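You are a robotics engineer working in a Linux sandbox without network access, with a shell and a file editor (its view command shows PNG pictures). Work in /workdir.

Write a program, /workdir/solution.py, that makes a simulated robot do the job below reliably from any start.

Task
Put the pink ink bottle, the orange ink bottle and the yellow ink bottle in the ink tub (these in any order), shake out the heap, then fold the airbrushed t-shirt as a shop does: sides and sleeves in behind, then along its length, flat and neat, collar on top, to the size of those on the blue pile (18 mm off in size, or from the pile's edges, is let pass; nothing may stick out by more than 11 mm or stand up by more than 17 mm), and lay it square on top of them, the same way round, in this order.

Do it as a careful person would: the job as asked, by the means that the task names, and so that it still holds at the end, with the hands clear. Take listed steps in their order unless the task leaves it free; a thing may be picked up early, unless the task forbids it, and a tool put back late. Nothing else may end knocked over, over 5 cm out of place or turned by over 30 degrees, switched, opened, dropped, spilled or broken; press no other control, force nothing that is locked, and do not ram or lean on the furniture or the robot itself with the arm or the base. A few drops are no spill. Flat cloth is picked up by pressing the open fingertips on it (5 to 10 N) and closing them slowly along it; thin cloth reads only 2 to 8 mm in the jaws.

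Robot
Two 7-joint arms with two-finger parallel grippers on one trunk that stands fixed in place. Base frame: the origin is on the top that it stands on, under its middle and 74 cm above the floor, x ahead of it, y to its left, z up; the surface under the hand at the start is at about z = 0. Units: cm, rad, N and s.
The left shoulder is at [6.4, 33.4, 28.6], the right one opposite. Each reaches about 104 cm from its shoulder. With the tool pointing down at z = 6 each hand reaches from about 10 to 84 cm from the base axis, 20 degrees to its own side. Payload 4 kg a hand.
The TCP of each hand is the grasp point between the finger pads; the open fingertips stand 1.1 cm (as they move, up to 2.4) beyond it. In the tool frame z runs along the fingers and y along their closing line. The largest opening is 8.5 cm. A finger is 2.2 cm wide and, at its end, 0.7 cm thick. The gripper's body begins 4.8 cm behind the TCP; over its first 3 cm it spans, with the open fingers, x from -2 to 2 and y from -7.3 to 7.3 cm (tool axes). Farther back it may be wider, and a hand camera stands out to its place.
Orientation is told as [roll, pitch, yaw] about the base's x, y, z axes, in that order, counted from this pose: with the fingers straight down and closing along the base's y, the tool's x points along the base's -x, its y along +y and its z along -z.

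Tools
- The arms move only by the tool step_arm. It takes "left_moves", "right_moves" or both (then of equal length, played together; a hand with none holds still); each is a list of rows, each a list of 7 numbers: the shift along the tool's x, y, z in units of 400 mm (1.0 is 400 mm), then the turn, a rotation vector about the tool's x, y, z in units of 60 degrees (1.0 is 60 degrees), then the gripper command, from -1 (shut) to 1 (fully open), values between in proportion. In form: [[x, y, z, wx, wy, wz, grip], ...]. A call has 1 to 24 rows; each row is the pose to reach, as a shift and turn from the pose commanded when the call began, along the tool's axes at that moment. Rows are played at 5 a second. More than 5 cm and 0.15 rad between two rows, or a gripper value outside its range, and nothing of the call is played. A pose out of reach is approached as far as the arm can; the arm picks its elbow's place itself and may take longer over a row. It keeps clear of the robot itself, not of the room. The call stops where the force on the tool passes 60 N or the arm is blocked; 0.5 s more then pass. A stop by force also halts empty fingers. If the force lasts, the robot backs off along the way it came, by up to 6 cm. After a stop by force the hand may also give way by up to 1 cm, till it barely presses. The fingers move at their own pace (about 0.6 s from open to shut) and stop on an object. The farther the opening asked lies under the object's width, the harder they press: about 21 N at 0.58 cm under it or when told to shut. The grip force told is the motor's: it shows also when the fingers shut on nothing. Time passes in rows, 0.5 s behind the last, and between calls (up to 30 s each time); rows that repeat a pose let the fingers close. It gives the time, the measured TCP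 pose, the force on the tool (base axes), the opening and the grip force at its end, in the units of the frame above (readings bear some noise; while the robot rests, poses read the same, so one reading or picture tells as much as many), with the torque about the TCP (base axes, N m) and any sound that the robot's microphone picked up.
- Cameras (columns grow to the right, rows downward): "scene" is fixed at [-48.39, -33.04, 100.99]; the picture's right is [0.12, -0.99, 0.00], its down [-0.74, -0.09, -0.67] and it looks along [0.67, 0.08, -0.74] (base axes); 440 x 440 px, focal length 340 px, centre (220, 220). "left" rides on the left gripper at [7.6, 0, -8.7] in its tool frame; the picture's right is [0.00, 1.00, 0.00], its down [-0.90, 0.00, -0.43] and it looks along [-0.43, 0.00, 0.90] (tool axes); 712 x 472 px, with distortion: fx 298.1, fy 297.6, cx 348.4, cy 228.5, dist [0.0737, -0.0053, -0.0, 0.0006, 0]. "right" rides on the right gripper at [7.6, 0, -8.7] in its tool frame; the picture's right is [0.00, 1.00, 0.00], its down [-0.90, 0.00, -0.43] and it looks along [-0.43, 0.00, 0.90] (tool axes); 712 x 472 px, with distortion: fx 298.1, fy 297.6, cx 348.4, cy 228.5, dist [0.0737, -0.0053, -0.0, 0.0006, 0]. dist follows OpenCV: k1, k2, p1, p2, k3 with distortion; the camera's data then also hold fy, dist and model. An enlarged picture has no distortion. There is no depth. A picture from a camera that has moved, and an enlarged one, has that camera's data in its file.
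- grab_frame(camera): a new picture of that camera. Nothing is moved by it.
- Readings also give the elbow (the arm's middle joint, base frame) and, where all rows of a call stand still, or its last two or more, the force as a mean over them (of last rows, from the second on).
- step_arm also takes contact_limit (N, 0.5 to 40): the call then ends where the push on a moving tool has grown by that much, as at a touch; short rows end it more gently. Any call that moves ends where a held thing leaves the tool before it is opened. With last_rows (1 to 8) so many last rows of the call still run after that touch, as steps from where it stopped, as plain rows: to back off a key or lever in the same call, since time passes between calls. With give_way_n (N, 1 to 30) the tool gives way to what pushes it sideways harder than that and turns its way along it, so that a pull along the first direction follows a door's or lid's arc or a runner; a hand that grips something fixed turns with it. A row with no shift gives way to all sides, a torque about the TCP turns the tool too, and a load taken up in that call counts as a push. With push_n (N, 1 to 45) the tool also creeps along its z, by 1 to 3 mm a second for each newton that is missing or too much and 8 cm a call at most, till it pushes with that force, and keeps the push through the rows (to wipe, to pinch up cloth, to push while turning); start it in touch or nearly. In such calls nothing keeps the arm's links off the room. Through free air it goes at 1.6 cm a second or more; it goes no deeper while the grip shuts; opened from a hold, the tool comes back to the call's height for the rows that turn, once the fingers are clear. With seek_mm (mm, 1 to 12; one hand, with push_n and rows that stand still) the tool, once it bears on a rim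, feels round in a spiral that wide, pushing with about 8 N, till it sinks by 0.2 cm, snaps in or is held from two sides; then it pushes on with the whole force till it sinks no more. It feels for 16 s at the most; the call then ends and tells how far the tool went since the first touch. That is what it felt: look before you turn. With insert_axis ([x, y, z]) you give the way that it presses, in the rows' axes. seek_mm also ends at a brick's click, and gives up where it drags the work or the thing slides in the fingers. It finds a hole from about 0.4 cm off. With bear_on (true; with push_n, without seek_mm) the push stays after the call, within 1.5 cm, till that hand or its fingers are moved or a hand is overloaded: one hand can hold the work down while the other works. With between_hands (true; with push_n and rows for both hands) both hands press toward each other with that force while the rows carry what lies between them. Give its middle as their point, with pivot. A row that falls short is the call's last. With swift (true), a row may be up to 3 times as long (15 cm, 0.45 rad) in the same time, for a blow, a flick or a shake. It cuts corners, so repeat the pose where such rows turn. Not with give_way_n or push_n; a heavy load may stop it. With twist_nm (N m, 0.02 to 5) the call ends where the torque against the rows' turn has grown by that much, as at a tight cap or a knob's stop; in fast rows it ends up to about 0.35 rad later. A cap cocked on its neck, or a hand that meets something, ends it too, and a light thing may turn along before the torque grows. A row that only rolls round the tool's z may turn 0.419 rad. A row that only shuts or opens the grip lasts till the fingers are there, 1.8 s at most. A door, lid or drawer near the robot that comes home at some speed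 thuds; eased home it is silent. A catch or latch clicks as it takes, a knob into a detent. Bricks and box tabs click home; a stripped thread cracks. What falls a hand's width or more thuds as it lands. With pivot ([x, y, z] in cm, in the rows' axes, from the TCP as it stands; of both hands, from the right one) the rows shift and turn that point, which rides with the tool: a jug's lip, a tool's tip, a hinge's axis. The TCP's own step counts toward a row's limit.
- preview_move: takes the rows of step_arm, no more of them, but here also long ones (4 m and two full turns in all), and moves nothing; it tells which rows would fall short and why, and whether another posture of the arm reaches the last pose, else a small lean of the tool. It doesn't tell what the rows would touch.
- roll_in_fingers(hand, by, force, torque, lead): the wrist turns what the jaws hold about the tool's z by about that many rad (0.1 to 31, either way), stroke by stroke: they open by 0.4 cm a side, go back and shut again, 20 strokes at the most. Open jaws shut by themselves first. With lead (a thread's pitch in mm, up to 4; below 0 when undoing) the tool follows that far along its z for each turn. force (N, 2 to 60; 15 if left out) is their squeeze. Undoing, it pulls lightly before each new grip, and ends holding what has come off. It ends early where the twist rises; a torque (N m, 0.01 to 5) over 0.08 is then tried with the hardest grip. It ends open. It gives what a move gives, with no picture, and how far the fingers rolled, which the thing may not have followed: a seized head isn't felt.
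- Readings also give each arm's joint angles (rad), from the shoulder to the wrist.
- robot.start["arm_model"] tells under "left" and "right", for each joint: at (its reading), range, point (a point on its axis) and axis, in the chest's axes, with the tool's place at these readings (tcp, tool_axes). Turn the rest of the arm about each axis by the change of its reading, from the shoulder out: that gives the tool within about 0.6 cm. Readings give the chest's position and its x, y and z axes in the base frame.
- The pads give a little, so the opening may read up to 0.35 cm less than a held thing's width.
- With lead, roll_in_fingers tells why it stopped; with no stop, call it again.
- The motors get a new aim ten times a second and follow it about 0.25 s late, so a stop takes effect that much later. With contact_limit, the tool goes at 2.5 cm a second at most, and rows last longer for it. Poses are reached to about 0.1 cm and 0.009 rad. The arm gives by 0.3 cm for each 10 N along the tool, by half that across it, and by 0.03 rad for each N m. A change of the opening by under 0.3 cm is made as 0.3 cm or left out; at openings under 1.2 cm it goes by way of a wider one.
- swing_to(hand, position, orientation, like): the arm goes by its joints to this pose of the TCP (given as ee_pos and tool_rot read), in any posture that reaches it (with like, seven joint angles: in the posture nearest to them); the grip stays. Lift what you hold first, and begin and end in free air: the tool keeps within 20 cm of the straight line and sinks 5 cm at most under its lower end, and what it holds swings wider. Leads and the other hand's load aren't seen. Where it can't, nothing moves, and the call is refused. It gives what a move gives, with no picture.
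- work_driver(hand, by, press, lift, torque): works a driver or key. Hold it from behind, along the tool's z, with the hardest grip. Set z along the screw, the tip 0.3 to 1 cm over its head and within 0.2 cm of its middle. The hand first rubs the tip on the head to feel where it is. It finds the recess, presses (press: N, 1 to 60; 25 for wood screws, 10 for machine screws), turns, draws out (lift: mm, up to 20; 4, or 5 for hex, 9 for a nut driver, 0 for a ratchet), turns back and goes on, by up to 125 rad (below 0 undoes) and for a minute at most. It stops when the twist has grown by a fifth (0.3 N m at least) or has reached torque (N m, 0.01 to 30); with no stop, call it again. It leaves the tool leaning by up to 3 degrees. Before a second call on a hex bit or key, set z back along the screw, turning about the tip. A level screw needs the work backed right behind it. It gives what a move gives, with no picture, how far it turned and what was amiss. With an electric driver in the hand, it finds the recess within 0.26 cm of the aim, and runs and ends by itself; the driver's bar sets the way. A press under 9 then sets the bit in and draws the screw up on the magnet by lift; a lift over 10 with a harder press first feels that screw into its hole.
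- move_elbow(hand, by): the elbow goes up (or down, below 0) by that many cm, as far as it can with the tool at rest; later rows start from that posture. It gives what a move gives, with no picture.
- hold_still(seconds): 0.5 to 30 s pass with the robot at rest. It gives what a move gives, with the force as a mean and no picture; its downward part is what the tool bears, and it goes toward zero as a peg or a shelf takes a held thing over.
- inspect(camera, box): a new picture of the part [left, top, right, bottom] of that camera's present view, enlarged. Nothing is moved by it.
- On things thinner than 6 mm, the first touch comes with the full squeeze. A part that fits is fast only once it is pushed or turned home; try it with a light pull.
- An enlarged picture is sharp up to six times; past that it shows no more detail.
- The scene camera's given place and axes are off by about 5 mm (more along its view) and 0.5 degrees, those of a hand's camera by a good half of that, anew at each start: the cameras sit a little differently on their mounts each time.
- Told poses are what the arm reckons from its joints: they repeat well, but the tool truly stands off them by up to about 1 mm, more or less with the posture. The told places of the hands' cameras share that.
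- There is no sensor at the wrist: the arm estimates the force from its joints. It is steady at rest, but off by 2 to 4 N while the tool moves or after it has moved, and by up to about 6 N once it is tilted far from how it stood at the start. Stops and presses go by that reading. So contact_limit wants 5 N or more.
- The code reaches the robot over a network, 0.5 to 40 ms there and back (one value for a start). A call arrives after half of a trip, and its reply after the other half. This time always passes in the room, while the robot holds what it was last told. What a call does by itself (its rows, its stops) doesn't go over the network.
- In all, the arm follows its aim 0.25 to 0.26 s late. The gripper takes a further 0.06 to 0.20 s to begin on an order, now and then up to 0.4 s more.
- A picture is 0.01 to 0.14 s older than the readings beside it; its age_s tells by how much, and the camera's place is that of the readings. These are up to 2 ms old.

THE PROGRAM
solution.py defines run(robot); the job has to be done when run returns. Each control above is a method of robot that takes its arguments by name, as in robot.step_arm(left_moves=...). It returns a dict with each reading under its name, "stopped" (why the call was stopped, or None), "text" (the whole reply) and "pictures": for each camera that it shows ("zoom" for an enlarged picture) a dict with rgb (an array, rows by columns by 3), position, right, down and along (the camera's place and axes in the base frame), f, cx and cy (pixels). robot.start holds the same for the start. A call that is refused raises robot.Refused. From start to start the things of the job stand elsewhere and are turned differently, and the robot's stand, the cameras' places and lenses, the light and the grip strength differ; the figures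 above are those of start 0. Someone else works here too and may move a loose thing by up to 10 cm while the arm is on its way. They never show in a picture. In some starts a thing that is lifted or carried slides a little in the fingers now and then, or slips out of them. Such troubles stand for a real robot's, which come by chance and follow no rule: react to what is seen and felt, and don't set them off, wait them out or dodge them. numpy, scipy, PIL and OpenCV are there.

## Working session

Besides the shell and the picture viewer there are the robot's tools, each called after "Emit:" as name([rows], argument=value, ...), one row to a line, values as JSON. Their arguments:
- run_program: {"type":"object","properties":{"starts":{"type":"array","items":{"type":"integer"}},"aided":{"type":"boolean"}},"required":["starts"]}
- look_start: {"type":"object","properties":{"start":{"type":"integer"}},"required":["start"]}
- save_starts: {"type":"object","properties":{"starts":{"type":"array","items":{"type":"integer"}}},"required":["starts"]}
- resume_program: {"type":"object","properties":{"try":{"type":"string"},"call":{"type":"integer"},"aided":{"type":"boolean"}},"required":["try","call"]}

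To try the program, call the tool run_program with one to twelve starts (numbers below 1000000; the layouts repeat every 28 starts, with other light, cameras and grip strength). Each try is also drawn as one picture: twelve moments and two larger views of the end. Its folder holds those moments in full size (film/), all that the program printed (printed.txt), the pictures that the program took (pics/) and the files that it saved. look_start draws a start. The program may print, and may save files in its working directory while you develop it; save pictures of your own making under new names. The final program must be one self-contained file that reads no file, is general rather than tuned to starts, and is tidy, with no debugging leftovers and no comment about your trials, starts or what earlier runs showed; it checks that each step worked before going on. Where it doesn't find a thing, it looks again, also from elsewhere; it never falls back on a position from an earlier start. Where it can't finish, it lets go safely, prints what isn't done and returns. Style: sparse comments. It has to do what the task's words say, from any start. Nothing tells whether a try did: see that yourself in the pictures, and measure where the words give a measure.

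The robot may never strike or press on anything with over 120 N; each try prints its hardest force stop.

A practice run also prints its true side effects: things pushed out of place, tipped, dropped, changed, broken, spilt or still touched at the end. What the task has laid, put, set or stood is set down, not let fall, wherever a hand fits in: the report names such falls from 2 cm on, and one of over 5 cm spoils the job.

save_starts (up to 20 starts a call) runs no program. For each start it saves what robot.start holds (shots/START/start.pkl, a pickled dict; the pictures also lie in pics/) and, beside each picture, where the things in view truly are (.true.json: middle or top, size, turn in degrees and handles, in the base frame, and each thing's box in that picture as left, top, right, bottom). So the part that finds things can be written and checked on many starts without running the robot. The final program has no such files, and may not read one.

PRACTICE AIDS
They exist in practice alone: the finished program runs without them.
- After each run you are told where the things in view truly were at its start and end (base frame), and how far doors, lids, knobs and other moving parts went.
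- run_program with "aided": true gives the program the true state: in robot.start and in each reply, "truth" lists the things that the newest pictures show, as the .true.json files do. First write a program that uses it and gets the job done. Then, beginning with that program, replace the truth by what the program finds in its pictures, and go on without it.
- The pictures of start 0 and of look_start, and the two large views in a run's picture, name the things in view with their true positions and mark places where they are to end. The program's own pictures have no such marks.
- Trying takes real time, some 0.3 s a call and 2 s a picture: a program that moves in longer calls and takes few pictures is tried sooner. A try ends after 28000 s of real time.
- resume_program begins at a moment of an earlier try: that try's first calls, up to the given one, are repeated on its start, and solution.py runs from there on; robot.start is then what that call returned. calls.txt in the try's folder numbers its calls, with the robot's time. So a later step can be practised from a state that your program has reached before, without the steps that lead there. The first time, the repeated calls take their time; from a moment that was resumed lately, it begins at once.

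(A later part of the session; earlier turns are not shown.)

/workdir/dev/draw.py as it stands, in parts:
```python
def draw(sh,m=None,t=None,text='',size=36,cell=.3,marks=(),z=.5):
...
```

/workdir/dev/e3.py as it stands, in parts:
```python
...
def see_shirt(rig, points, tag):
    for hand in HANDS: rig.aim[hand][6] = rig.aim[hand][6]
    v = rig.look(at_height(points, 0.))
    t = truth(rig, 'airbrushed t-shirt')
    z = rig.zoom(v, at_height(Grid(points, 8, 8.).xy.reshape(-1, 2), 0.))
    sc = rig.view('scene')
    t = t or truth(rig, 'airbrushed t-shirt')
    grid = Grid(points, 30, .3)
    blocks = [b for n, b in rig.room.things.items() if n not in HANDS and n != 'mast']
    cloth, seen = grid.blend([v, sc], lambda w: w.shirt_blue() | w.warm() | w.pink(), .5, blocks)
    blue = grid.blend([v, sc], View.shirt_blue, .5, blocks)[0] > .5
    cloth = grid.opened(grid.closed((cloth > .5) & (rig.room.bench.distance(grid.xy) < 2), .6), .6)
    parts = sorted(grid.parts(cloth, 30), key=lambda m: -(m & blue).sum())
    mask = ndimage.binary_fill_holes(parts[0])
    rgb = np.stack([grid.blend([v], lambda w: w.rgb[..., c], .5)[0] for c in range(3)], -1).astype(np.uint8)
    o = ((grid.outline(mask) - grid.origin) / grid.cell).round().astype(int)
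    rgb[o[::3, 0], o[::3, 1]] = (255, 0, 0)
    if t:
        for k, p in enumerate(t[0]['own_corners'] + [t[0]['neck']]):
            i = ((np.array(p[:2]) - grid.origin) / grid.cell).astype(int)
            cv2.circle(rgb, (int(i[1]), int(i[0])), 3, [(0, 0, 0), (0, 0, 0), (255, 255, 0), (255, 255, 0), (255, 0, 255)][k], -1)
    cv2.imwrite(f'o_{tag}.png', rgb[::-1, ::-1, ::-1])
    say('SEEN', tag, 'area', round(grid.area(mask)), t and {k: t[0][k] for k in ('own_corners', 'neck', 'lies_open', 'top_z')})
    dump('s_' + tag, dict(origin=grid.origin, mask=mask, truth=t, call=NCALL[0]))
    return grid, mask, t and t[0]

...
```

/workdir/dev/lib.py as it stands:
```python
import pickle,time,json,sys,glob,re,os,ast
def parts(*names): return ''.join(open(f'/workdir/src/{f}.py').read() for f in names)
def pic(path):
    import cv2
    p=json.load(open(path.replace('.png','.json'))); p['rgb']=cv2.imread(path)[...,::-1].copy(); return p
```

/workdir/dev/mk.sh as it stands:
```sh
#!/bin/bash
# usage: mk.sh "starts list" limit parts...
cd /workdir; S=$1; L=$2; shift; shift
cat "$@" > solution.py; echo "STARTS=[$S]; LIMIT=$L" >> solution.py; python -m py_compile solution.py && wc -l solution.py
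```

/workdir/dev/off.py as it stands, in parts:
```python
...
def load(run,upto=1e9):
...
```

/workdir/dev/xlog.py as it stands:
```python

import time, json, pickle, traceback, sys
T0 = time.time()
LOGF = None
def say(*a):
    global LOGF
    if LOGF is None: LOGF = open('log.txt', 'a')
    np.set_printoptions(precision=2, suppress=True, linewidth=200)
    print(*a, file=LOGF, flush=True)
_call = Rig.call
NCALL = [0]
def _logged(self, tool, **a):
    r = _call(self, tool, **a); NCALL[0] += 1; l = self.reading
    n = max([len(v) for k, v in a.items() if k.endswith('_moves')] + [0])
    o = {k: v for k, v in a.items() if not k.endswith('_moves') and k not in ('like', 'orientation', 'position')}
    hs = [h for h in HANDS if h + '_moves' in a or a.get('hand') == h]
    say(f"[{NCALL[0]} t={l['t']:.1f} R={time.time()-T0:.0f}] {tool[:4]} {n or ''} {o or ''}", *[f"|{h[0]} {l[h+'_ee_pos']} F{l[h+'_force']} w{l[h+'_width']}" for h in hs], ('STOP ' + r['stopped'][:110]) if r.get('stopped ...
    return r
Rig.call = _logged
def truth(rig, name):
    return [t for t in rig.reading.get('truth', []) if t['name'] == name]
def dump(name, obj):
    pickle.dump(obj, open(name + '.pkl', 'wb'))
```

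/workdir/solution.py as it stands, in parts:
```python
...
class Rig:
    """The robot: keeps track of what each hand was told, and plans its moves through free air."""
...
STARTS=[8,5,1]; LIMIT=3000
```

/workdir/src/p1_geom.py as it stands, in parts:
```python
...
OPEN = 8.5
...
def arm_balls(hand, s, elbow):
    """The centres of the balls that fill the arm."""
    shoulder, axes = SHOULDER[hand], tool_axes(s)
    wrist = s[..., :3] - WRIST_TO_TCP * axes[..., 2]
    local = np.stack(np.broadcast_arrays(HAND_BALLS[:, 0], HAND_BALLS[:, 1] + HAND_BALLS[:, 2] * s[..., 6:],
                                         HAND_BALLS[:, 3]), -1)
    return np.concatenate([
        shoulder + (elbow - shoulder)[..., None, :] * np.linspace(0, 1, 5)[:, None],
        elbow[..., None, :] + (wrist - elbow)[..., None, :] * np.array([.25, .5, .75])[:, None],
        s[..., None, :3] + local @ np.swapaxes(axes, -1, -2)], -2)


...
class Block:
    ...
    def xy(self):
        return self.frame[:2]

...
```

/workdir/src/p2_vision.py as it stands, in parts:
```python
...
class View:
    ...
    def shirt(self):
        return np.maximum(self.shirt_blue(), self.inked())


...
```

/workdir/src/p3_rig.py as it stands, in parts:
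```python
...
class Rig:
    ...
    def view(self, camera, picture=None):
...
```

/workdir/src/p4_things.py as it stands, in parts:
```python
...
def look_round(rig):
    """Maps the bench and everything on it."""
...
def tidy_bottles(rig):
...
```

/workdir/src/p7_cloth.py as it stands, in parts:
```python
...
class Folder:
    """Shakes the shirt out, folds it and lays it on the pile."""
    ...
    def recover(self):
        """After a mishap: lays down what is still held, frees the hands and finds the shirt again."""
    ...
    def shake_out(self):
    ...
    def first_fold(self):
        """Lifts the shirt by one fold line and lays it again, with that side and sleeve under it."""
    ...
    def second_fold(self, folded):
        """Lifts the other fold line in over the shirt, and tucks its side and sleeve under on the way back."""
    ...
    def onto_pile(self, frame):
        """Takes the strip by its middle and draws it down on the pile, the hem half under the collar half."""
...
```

```bash
cd /workdir; cat dev/draw.py dev/fake.py dev/t_cl.py dev/off.py dev/tile.py
```

```text
def draw(sh,m=None,t=None,text='',size=36,cell=.3,marks=(),z=.5):
    c=(sh.outline.max(0)+sh.outline.min(0))/2; g=Grid([c],size,cell)
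    M=Mosaic(g,sh.views,z); t=t[0] if isinstance(t,list) and t else t
    im=np.stack([M(lambda w:w.rgb[...,k]) for k in range(3)],-1).astype(np.uint8).copy()
    def dot(p,col,r=0):
        i=((np.array(p[:2])-g.origin)/g.cell).round().astype(int); cv2.circle(im,(int(i[1]),int(i[0])),r,col,-1)
    for p in sh.outline: dot(p,(255,0,0))
    if m is not None:
        for p,f in zip(to_world(m.frame,PATTERN.outline),m.fits): dot(p,(0,255,0) if f>.5 else (255,255,255),int(f>.5))
    if t:
        for k,p in enumerate(t['own_corners']+[t['neck']]): dot(p,[(0,0,0),(0,0,0),(255,255,0),(255,255,0),(255,0,255)][k],2)
    for p in marks: dot(p,(255,0,0),3)
    im=im[::-1,::-1].copy(); cv2.putText(im,text,(2,12),0,.42,(255,255,0),1); return im
"""kinematic stand-in for catching Python errors"""
import pickle, json, sys, os, numpy as np, time
from scipy.spatial.transform import Rotation
class Refused(Exception): pass
class Fake:
    Refused = Refused
    def __init__(s, k):
        s.start = pickle.load(open(f'/workdir/shots/{k}/start.pkl', 'rb'))
        T = {}
        for c in ('scene', 'left', 'right'):
            for x in json.load(open(f'/workdir/shots/{k}/pics/000_{c}.true.json'))['things']: T[x['name']] = x
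        s.start['truth'] = list(T.values())
        s.r = {a: b for a, b in s.start.items() if a != 'pictures'}; s.r['stopped'] = None
    def axes(s, h): return Rotation.from_euler('xyz', s.r[h + '_tool_rot']).as_matrix() * [-1, 1, -1]
    def step_arm(s, **a):
        for h in ('left', 'right'):
            if h + '_moves' in a:
                m = np.array(a[h + '_moves']); assert 1 <= len(m) <= 24
                k = 3 if a.get('swift') else 1
                R = Rotation.from_rotvec(np.vstack([[0, 0, 0], m[:, 3:6] * np.pi / 3]))
                d = np.linalg.norm(np.diff(np.vstack([[0, 0, 0], m[:, :3] * 40]), axis=0), axis=1).max(); t = (R[:-1].inv() * R[1:]).magnitude().max()
                if d > 5 * k or t > .15 * k: raise Refused(f'row too long {d} {t}')
                A = s.axes(h)
                s.r[h + '_ee_pos'] = (np.array(s.r[h + '_ee_pos']) + A @ m[-1, :3] * 40).round(2).tolist()
                s.r[h + '_tool_rot'] = Rotation.from_matrix(A @ R[-1].as_matrix() * [-1, 1, -1]).as_euler('xyz').tolist()
                s.r[h + '_width'] = max(round((m[-1, 6] + 1) * 4.25, 2), .4); n = len(m)
        s.r['t'] += .2 * n + .5
        return dict(s.r)
    def hold_still(s, seconds): s.r['t'] += seconds; return dict(s.r)
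    def grab_frame(s, camera): return dict(s.r, pictures={camera: s.start['pictures'][camera]})
    def inspect(s, camera, box): return dict(s.r, pictures={'zoom': s.start['pictures'][camera]})
if __name__ == '__main__':
    k = int(sys.argv[1]); d = f'/tmp/fake_start{k}'; os.makedirs(d, exist_ok=True); os.chdir(d)
    if os.path.exists('log.txt'): os.remove('log.txt')
    g = {}; exec(compile(open('/workdir/solution.py').read(), 'solution.py', 'exec'), g); g['run'](Fake(k))
"""plan feasibility of side lays / folds in all layouts, with a synthetic flat shirt"""
import sys; sys.path.insert(0,'dev')
from lib import *
exec(parts('p1_geom','p2_vision','p3_rig','p4_things','p5_shirt','p6_plan','p7_cloth')); exec(open('dev/off.py').read())
np.set_printoptions(precision=1,suppress=True,linewidth=200)
def setup(s):
    st=pickle.load(open(f'shots/{s}/start.pkl','rb'))
    class R: start=st
    rig=Rig(R); Vs=survey_views(f'runs/005_start{s}'); rig.room=room=Room(*find_bench(Vs)); find_things(room,Vs)
    for i,k in zip(INKS,TUB_SPOTS): room.things[i]=standing(to_world(room.things['tub'].frame,k))
    b=room.bench; heap=room.things['heap'].xy; l=heading(b.frame[2]); l=l*np.sign((heap-b.xy)@l); n=perp(heading(b.frame[2]))*room.walls[0]
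    o=b.xy+l*b.size[0]/2+n*b.size[1]/2
    rig.W=lambda a,bb:o-a*l-bb*n; rig.tab=lambda p:np.stack([(o-np.asarray(p)[...,:2])@l,(o-np.asarray(p)[...,:2])@n],-1); rig.l=l
    Folder.look=lambda s,n:None; Folder.note=lambda s,*a:None
    return rig,Folder(rig)
def fake_shirt(f,frame,up=True,poly=None):
    poly=to_world(frame,PATTERN.outline if poly is None else poly); g=Grid(poly,20,.3)
    m=cv2.fillPoly(np.zeros(g.xy.shape[:2],np.uint8),[np.round((poly-g.origin)/g.cell)[:,::-1].astype(np.int32)],1)>0
    sh=Shirt.__new__(Shirt); Shape.__init__(sh,g,m); sh.samples=g.xy[::7,::7][m[::7,::7]]
    sh.printed=g.xy[norm(g.xy-to_world(frame,PRINT_AT))<(9 if up else 0)]; f.shirt=sh; f.match=sh.match()
def plot(rig,polys,lays=(),text=''):
    g=Grid([[-6,-6],[170,90]],0,.4); W=rig.W(g.xy[...,:1],g.xy[...,1:]); im=np.zeros(W.shape[:2]+(3,),np.uint8); im[rig.room.bench.distance(W)<0]=(60,90,60)
    for t in rig.room.things.values(): im[t.distance(W)<0]=(150,150,150) if t.height>12 else (200,120,40)
    im=im.transpose(1,0,2).copy(); P=lambda p:((rig.tab(p)-g.origin)/g.cell).astype(np.int32)
    for p,c in zip(polys,[(90,90,200),(120,200,255),(255,255,255)]): cv2.polylines(im,[P(p)],True,c)
    for lay in lays:
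        for h,r in lay.rows.items(): cv2.polylines(im,[P(r[:,:2])],False,(255,80,80) if h=='left' else (255,255,0))
    cv2.putText(im,text,(2,12),0,.42,(255,255,255),1); return im
if __name__=='__main__':
  L=[]
  for s in map(int,sys.argv[1:]):
    rig,f=setup(s)
    for flip in (0,1):
      for side in (1,-1):
        ang=angle(rig.l)+np.pi*flip; c=rig.W(50,{0:38,8:38,17:38}.get(s,55))
        frame=np.array([*(c-25*heading(ang)),ang]); fake_shirt(f,frame); t=time.time()
        try:
            lay,fp,span=f.plan_side(side); t1=time.time()-t
            a,b=HEM_CORNER + [1.4, -1.4], SLEEVE_TIP + [-.2, -2.]
            fr=lay_frame(a,b); loc=lambda p:to_world(lay.frame,to_local(fr,p)*[1,side])
            o,e=loc([0,0]),loc([1,0]); f2=np.array([*o,angle(e-o)]); fake_shirt(f,f2)
            res=[]
            for sd in (1,-1):
                try: res.append(f.plan_first_fold(sd)+(sd,))
                except Failed as e: pass
            txt=f'{s} flip{flip} side{side} {lay.score:.0f} run{lay.run:.0f} t{t1:.0f} fold {[round(r[0].score) for r in res]}'
            polys=[to_world(frame,PATTERN.outline),to_world(f2,PATTERN.outline)]
            if res:
                l2,fp,sd=max(res,key=lambda r:r[0].score); q=to_local(lay_frame(*f.fold_line(1)),PATTERN.outline); q[:,0]=np.minimum(q[:,0],0); polys.append(to_world(l2.frame,q*[1,sd]))
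            L.append(plot(rig,polys,[lay],txt))
        except Failed as e: txt=f'{s} flip{flip} side{side} {e}'; L.append(plot(rig,[to_world(frame,PATTERN.outline)],[],txt))
        print(txt,flush=True)
  show(f'/tmp/t_cl{sys.argv[1]}.png',L,4,1)
"""offline loading of run 005 pictures, with approximate hiders"""
import sys; sys.path.insert(0,'/workdir/dev')
from lib import *
def hand_state(p):
    A=np.array([p[k] for k in ('right','down','along')]).T@CAMERA_AXES
    tcp=np.array(p['position'])-A@CAMERA_AT
    lean=unit(A[:2,2])*np.arccos(np.clip(-A[2,2],-1,1)); yaw=angle((rot(-lean[1],lean[0],0)@A)[:2,0])
    return state(tcp,tcp[2],yaw,lean)
def load(run,upto=1e9):
    out=[];S={};col={}
    for h in HANDS: S[h]=hand_state(pic(f'{run}/pics/000_{h}.png'))
    last=None
    calls=[0,0,0]+[int(l.split()[0]) for l in open(f'{run}/calls.txt') if 'grab' in l or 'inspect' in l]
    for n,f in zip(calls,sorted(glob.glob(f'{run}/pics/*.png'),key=lambda f:int(os.path.basename(f).split('_')[0]))):
        c=os.path.basename(f)[:-4].split('_')[1]
        if int(n)>upto: break
        p=pic(f)
        if c in HANDS: S[c]=hand_state(p)
        if c=='zoom': c=last
        else: last=c
        v=View(p,c if c in HANDS else None,col.get(c)); col[c]=v.bench_colour
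        hid=[MAST,[[-2,0,6,8.5]]]
        for h in HANDS:
            b=np.column_stack([posture(h,S[h])[1],BALL_RADII]); hid+=[b[:5] if h==c else b,[[*SHOULDER[h][:2],z,5.8] for z in range(2,27,6)]]
        v.hiders=np.concatenate(hid); v.n=int(n); v.name=os.path.basename(f)[:-4]; v.state=S.get(c); out.append(v)
    return out
def survey_views(run):
    log=open(f'{run}/log.txt').read(); n=int(re.findall(r'\[(\d+) t=',log[:log.index('BENCH')])[-1])
    return load(run,n)
def show(path,layers,cols,k=1):
    L=[np.repeat(l[...,None],3,-1) if l.ndim==2 else l for l in layers]; L=[np.clip(l,0,255).astype(np.uint8) for l in L]
    h=max(l.shape[0] for l in L); w=max(l.shape[1] for l in L); L=[np.pad(l,((0,h-l.shape[0]+2),(0,w-l.shape[1]+2),(0,0)),constant_values=90) for l in L]
    while len(L)%cols: L.append(0*L[0])
    im=np.vstack([np.hstack(L[i:i+cols]) for i in range(0,len(L),cols)])
    cv2.imwrite(path,cv2.resize(im[...,::-1],None,fx=k,fy=k,interpolation=cv2.INTER_AREA if k<1 else cv2.INTER_NEAREST))
S5=[0,1,8,17,5,4,3,20,13,2,24,14]
import sys,cv2,numpy as np,glob
# tile.py out cell cols files...
out,cell,cols=sys.argv[1],int(sys.argv[2]),int(sys.argv[3]); ims=[]
for f in sys.argv[4:]:
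    im=cv2.imread(f)
    c=np.zeros((cell,cell,3),np.uint8)
    if im is not None:
        k=cell/max(im.shape[:2]); im=cv2.resize(im,None,fx=k,fy=k,interpolation=cv2.INTER_AREA if k<1 else cv2.INTER_CUBIC)[:cell,:cell]; c[:im.shape[0],:im.shape[1]]=im
    cv2.putText(c,f.replace('runs/','').replace('start','').replace('.png','').replace('pics/','')[-30:],(2,12),0,.42,(0,255,255),1); ims.append(c)
while len(ims)%cols: ims.append(np.zeros_like(ims[0]))
cv2.imwrite(out,np.vstack([np.hstack(ims[i:i+cols]) for i in range(0,len(ims),cols)]))
```

View /workdir/start0/pics/000_scene.png

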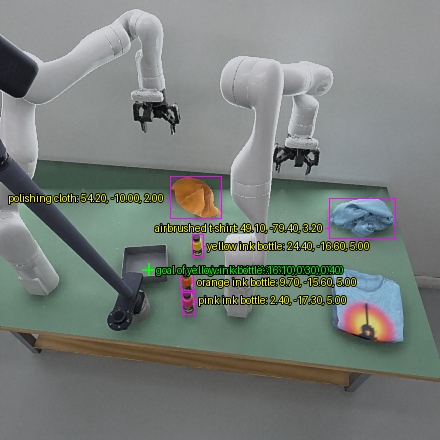

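```bash
cd /workdir; cat > dev/e5.py <<'EOF'
import os, re
class TimeUp(BaseException): pass
K = int(re.search(r'start(\d+)', os.getcwd()).group(1)); NP = [0]
def _note(self, *a): say('##', f'R={time.time()-T0:.0f}', *a)
def _tick(self):
    if time.time() - T0 > LIMIT: raise TimeUp()
Folder.note, Folder.tick = _note, _tick
def shirt_truth(rig):
    t = truth(rig, 'airbrushed t-shirt'); return t[0] if t else None
def save(name, im): NP[0] += 1; cv2.imwrite(f'x{NP[0]:02d}_{name}.png', im[..., ::-1])
_look = Folder.look
def _look2(self, near):
    _look(self, near); t = shirt_truth(self.rig); m = self.match
    say('## LOOK', NP[0] + 1, f'call {NCALL[0]} area {self.shirt.area:.0f} score {m.score:.0f} print {m.print_seen:.0f} frame', m.frame, {k: t.get(k) for k in ('own_corners', 'neck', 'lies_open', 'top_z', 'size')} if t else None)
    save('look', draw(self.shirt, m, t if t and 'own_corners' in t else None, f'{K}.{NP[0]+1} {self.shirt.area:.0f} s{m.score:.0f} p{m.print_seen:.0f} R{time.time()-T0:.0f}'))
    dump(f'x{NP[0]:02d}', dict(outline=self.shirt.outline, printed=self.shirt.printed, frame=m.frame, truth=t, call=NCALL[0]))
Folder.look = _look2
def _hanging(self):
    save('hang', self.rig.view('scene').rgb)
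Folder.hanging = _hanging
def run(robot):
    rig = Rig(robot)
    V.update(VARIANTS[STARTS.index(K) % len(VARIANTS)] if K in STARTS else {}); say('## V', V)
    try:
        look_round(rig)
        say('## THINGS', {k: (v.xy.round(1).tolist()) for k, v in rig.room.things.items()})
        dump('room', {k: v.__dict__ for k, v in [*rig.room.things.items(), ('bench', rig.room.bench)]})
        try: tidy_bottles(rig)
        except Failed as e: say('## BOTTLES FAILED', e)
        say('## BOTTLES DONE', f'R={time.time()-T0:.0f}', NCALL[0])
        f = Folder(rig)
        while True:
            f.shake_out(); say('## OPEN', NCALL[0])
            try:
                f.tick(); side = f.first_fold(); say('## FOLD1', NCALL[0])
                f.tick(); frame = f.second_fold(side); say('## FOLD2', NCALL[0])
                f.tick(); view = f.onto_pile(frame); say('## PLACED', NCALL[0], shirt_truth(rig))
                save('end', view.rgb); print('placed'); break
            except Failed as e:
                say('## fold trouble', e); f.recover()
    except TimeUp: say('## TIME UP'); print('time up')
    except Exception as e:
        say(traceback.format_exc()); print('error', repr(e)[:150])
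VARIANTS = [dict(), dict(direct=True), dict(hold='shoulder'), dict(direct=True, hold='shoulder', fold_opening=3.)]
EOF
cat > dev/b.sh <<'EOF'
#!/bin/bash
cd /workdir; dev/mk.sh "$1" $2 src/p[1-9]*.py dev/xlog.py dev/draw.py ${3:-dev/e5.py}
EOF
chmod +x dev/b.sh; dev/b.sh "0,1,8,17,5,4,3,20,13,2,24,14" 2000; python - <<'EOF'
import json
for x in json.load(open('/workdir/shots/0/pics/000_scene.true.json'))['things']: print(x)
EOF
sed -i 's/    def hold_still(s, seconds)/    def swing_to(s, hand, position, orientation, like=None):\n        s.r[hand+"_ee_pos"]=position; s.r[hand+"_tool_rot"]=orientation; return dict(s.r)\n    def hold_still(s, seconds)/' dev/fake.py; timeout 500 python dev/fake.py 0; tail -20 /tmp/fake_start0/log.txt
```

```text
1990 solution.py
{'name': 'pink ink bottle', 'centre': [2.4, -17.3, 5.0], 'size': [3.6, 3.6, 9.9], 'yaw': -85.0, 'tilt': 0, 'foot_top_z': [0.0, 9.9], 'box': [182, 290, 194, 314]}
{'name': 'ink tub inside', 'top': [16.1, 0.3, 0.4], 'size': [14.0, 12.0], 'yaw': -78.0}
{'name': 'orange ink bottle', 'centre': [9.7, -15.6, 5.0], 'size': [3.6, 3.6, 9.9], 'yaw': -109.0, 'tilt': 0, 'foot_top_z': [0.0, 9.9], 'box': [181, 269, 193, 292]}
{'name': 'yellow ink bottle', 'centre': [24.4, -16.6, 5.0], 'size': [3.6, 3.6, 9.9], 'yaw': -80.0, 'tilt': 0, 'foot_top_z': [0.0, 9.9], 'box': [192, 234, 203, 257]}
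{'name': 'airbrushed t-shirt', 'centre': [49.1, -79.4, 3.2], 'corners': [[39.0, -76.9, 0.2], [44.3, -88.9, 3.3], [58.2, -86.6, 1.4], [48.7, -66.0, 0.6]], 'top_z': 8.6, 'own_corners': [[53.5, -83.7, 0.2], [48.9, -77.7, 0.1], [49.9, -68.2, 0.8], [55.6, -75.8, 1.3]], 'lies_open': 0.19, 'neck': [50.1, -67.3, 0.4], 'box': [329, 198, 395, 238]}
{'name': 'polishing cloth', 'centre': [54.2, -10.0, 2.0], 'corners': [[41.9, -13.8, 1.4], [45.2, -23.0, 0.1], [61.2, -14.0, 0.2], [56.6, 0.4, 0.6]], 'top_z': 5.3, 'own_corners': [[54.3, -11.1, 0.1], [58.7, -0.9, 0.1], [56.5, -2.0, 3.8], [45.2, -23.0, 0.1]], 'lies_open': 0.29, 'box': [170, 176, 221, 218]}
[3006 t=3583.3 R=498] step 4  |r [48.5, -76.76, 38.0] F[0.0, 0.0, 0.0] w8.5 
[3007 t=3583.3 R=498] grab  {'camera': 'right'} 
## LOOK 257 call 3007 area 382 score 30 print 0 frame [ 85.46 -87.37  -3.04] {'own_corners': [[53.5, -83.7, 0.2], [48.9, -77.7, 0.1], [49.9, -68.2, 0.8], [55.6, -75.8, 1.3]], 'neck': [50.1, -67.3, 0.4], 'lies_open': 0.19, 'top_z': 8.6, 'size': None}
## R=498 did line
[3008 t=3585.2 R=499] step 7  |r [55.46, -90.06, 11.39] F[0.0, 0.0, 0.0] w4.0 
[3009 t=3585.2 R=499] swin  {'hand': 'right'} |r [55.45754014249988, -90.05764695092046, 11.387791706036628] F[0.0, 0.0, 0.0] w4.0 
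[3010 t=3585.2 R=499] grab  {'camera': 'right'} 
[3011 t=3586.3 R=499] step 3  |r [55.46, -90.06, 3.59] F[0.0, 0.0, 0.0] w4.0 
[3012 t=3587.6 R=499] step 4 {'push_n': 7} |r [55.46, -90.06, 3.59] F[0.0, 0.0, 0.0] w4.0 
[3013 t=3590.3 R=499] step 11  |r [55.46, -90.06, 3.37] F[0.0, 0.0, 0.0] w0.4 
[3014 t=3591.0 R=499] step 1  |r [55.46, -90.06, 4.87] F[0.0, 0.0, 0.0] w0.4 
## R=499 thin? [ 56.33 -92.56] 0.4
[3015 t=3594.7 R=499] step 16  |r [53.82, -90.19, 54.5] F[0.0, 0.0, 0.0] w0.4 
[3016 t=3596.8 R=499] step 8 {'swift': True} |r [53.82, -90.19, 54.5] F[0.0, 0.0, 0.0] w0.4 
[3017 t=3596.8 R=499] grab  {'camera': 'scene'} 
[3018 t=3601.3 R=499] step 20  |r [35.01, -38.51, 3.0] F[0.0, 0.0, 0.0] w0.4 
[3019 t=3603.4 R=499] step 8  |r [35.01, -38.51, 12.3] F[0.0, 0.0, 0.0] w8.5 
[3020 t=3605.5 R=499] step 8  |r [41.49, -57.28, 38.0] F[0.0, 0.0, 0.0] w8.5 
[3021 t=3605.5 R=499] grab  {'camera': 'right'} 
[3022 t=3605.5 R=499] grab  {'camera': 'scene'} 
```

View /tmp/t_cl0.png

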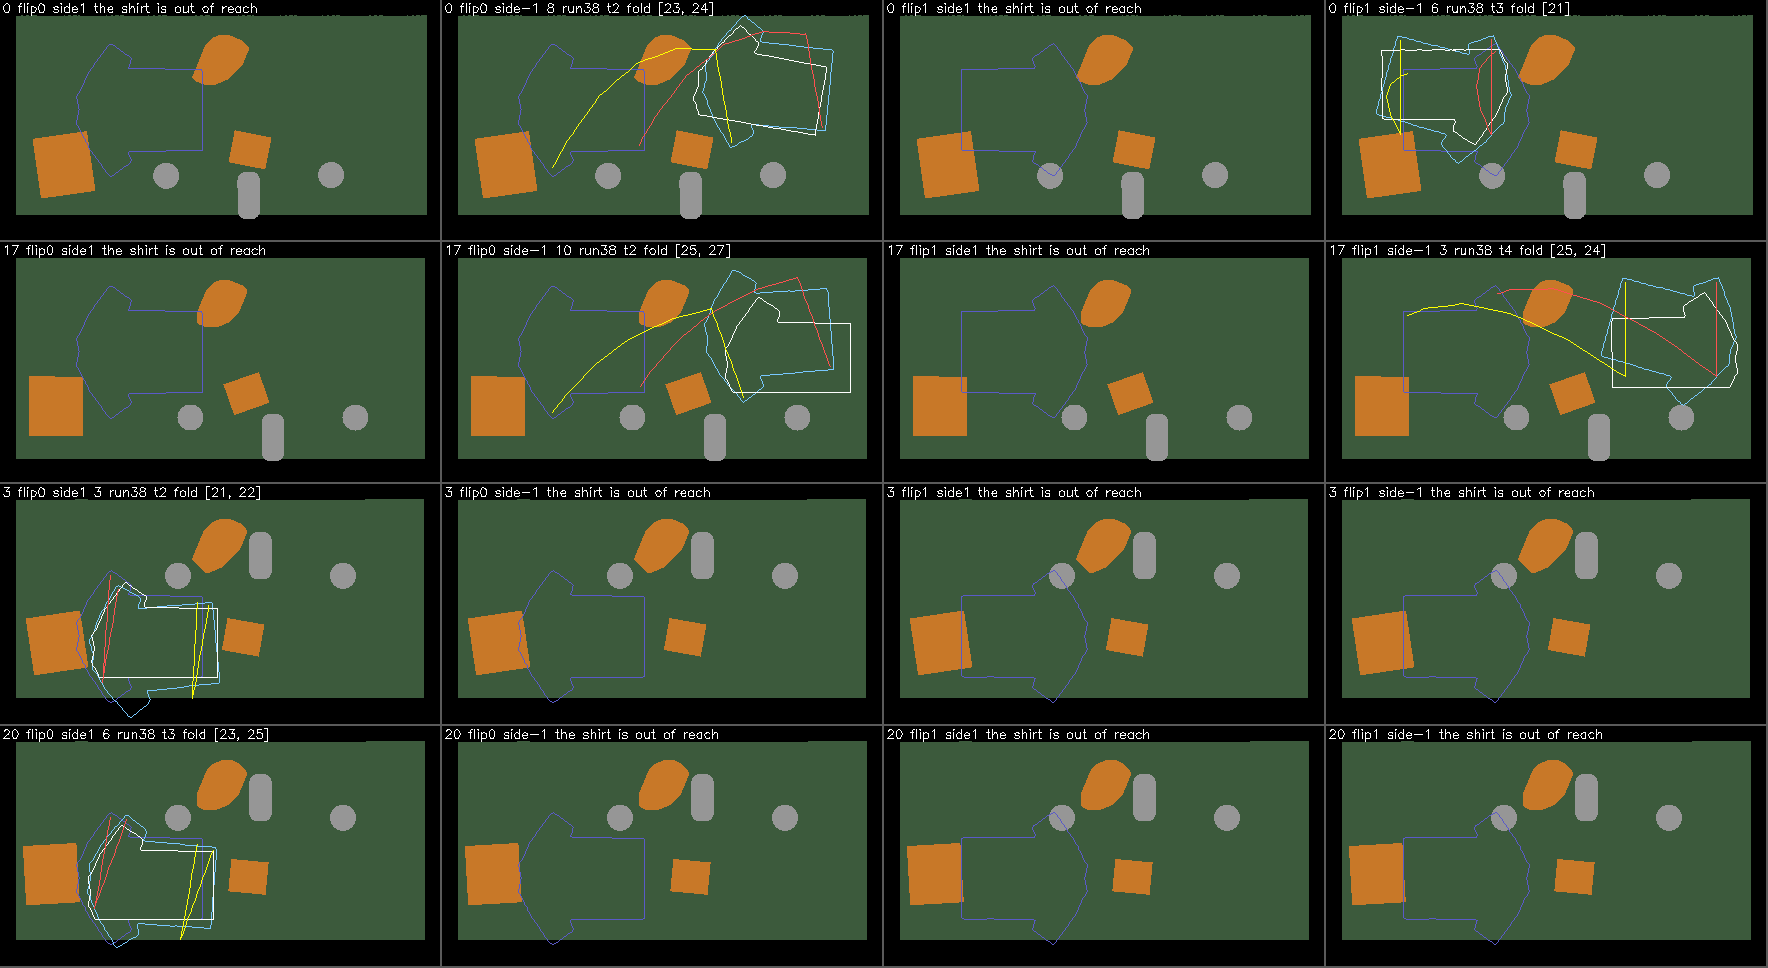

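```bash
cd /workdir; grep '##' /tmp/fake_start0/log.txt | head -12 | cut -c1-250; dev/b.sh "0,1,8,17,5,4,3,20,13,2,24,14" 1800
```

```text
## V {'opening': 4.0, 'fold_opening': 4.0, 'hold': 'tip', 'sweep': 1.5, 'direct': False, 'half': 'one', 'press': 0.25}
## THINGS {'mast': [-2.0, 0.0], 'left': [6.0, 33.0], 'right': [6.0, -33.0], 'rag 3': [51.9, -12.1], 'pile': [9.9, -73.2], 'heap': [47.1, -77.8], 'tub': [17.1, 1.2], 'pink': [3.1, -16.6], 'orange': [10.2, -14.8], 'yellow': [25.4, -15.8]}
## BOTTLES FAILED the yellow bottle is not in sight
## BOTTLES DONE R=16 56
## LOOK 1 call 65 area 382 score 29 print 0 frame [ 85.88 -86.21  -3.01] {'own_corners': [[53.5, -83.7, 0.2], [48.9, -77.7, 0.1], [49.9, -68.2, 0.8], [55.6, -75.8, 1.3]], 'neck': [50.1, -67.3, 0.4], 'lies_open': 0.19, 'top_z': 8.6, 'size': None}
## R=25 thin? [ 56.79 -92.28] 0.4
## LOOK 3 call 86 area 382 score 29 print 0 frame [ 85.53 -87.21  -3.04] {'own_corners': [[53.5, -83.7, 0.2], [48.9, -77.7, 0.1], [49.9, -68.2, 0.8], [55.6, -75.8, 1.3]], 'neck': [50.1, -67.3, 0.4], 'lies_open': 0.19, 'top_z': 8.6, 'size': None}
## R=28 did line
## R=29 thin? [ 56.41 -92.57] 0.4
## LOOK 5 call 109 area 382 score 30 print 0 frame [ 85.46 -87.37  -3.04] {'own_corners': [[53.5, -83.7, 0.2], [48.9, -77.7, 0.1], [49.9, -68.2, 0.8], [55.6, -75.8, 1.3]], 'neck': [50.1, -67.3, 0.4], 'lies_open': 0.19, 'top_z': 8.6, 'size': None}
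## R=32 did line
## R=32 thin? [ 56.33 -92.56] 0.4
1990 solution.py
```

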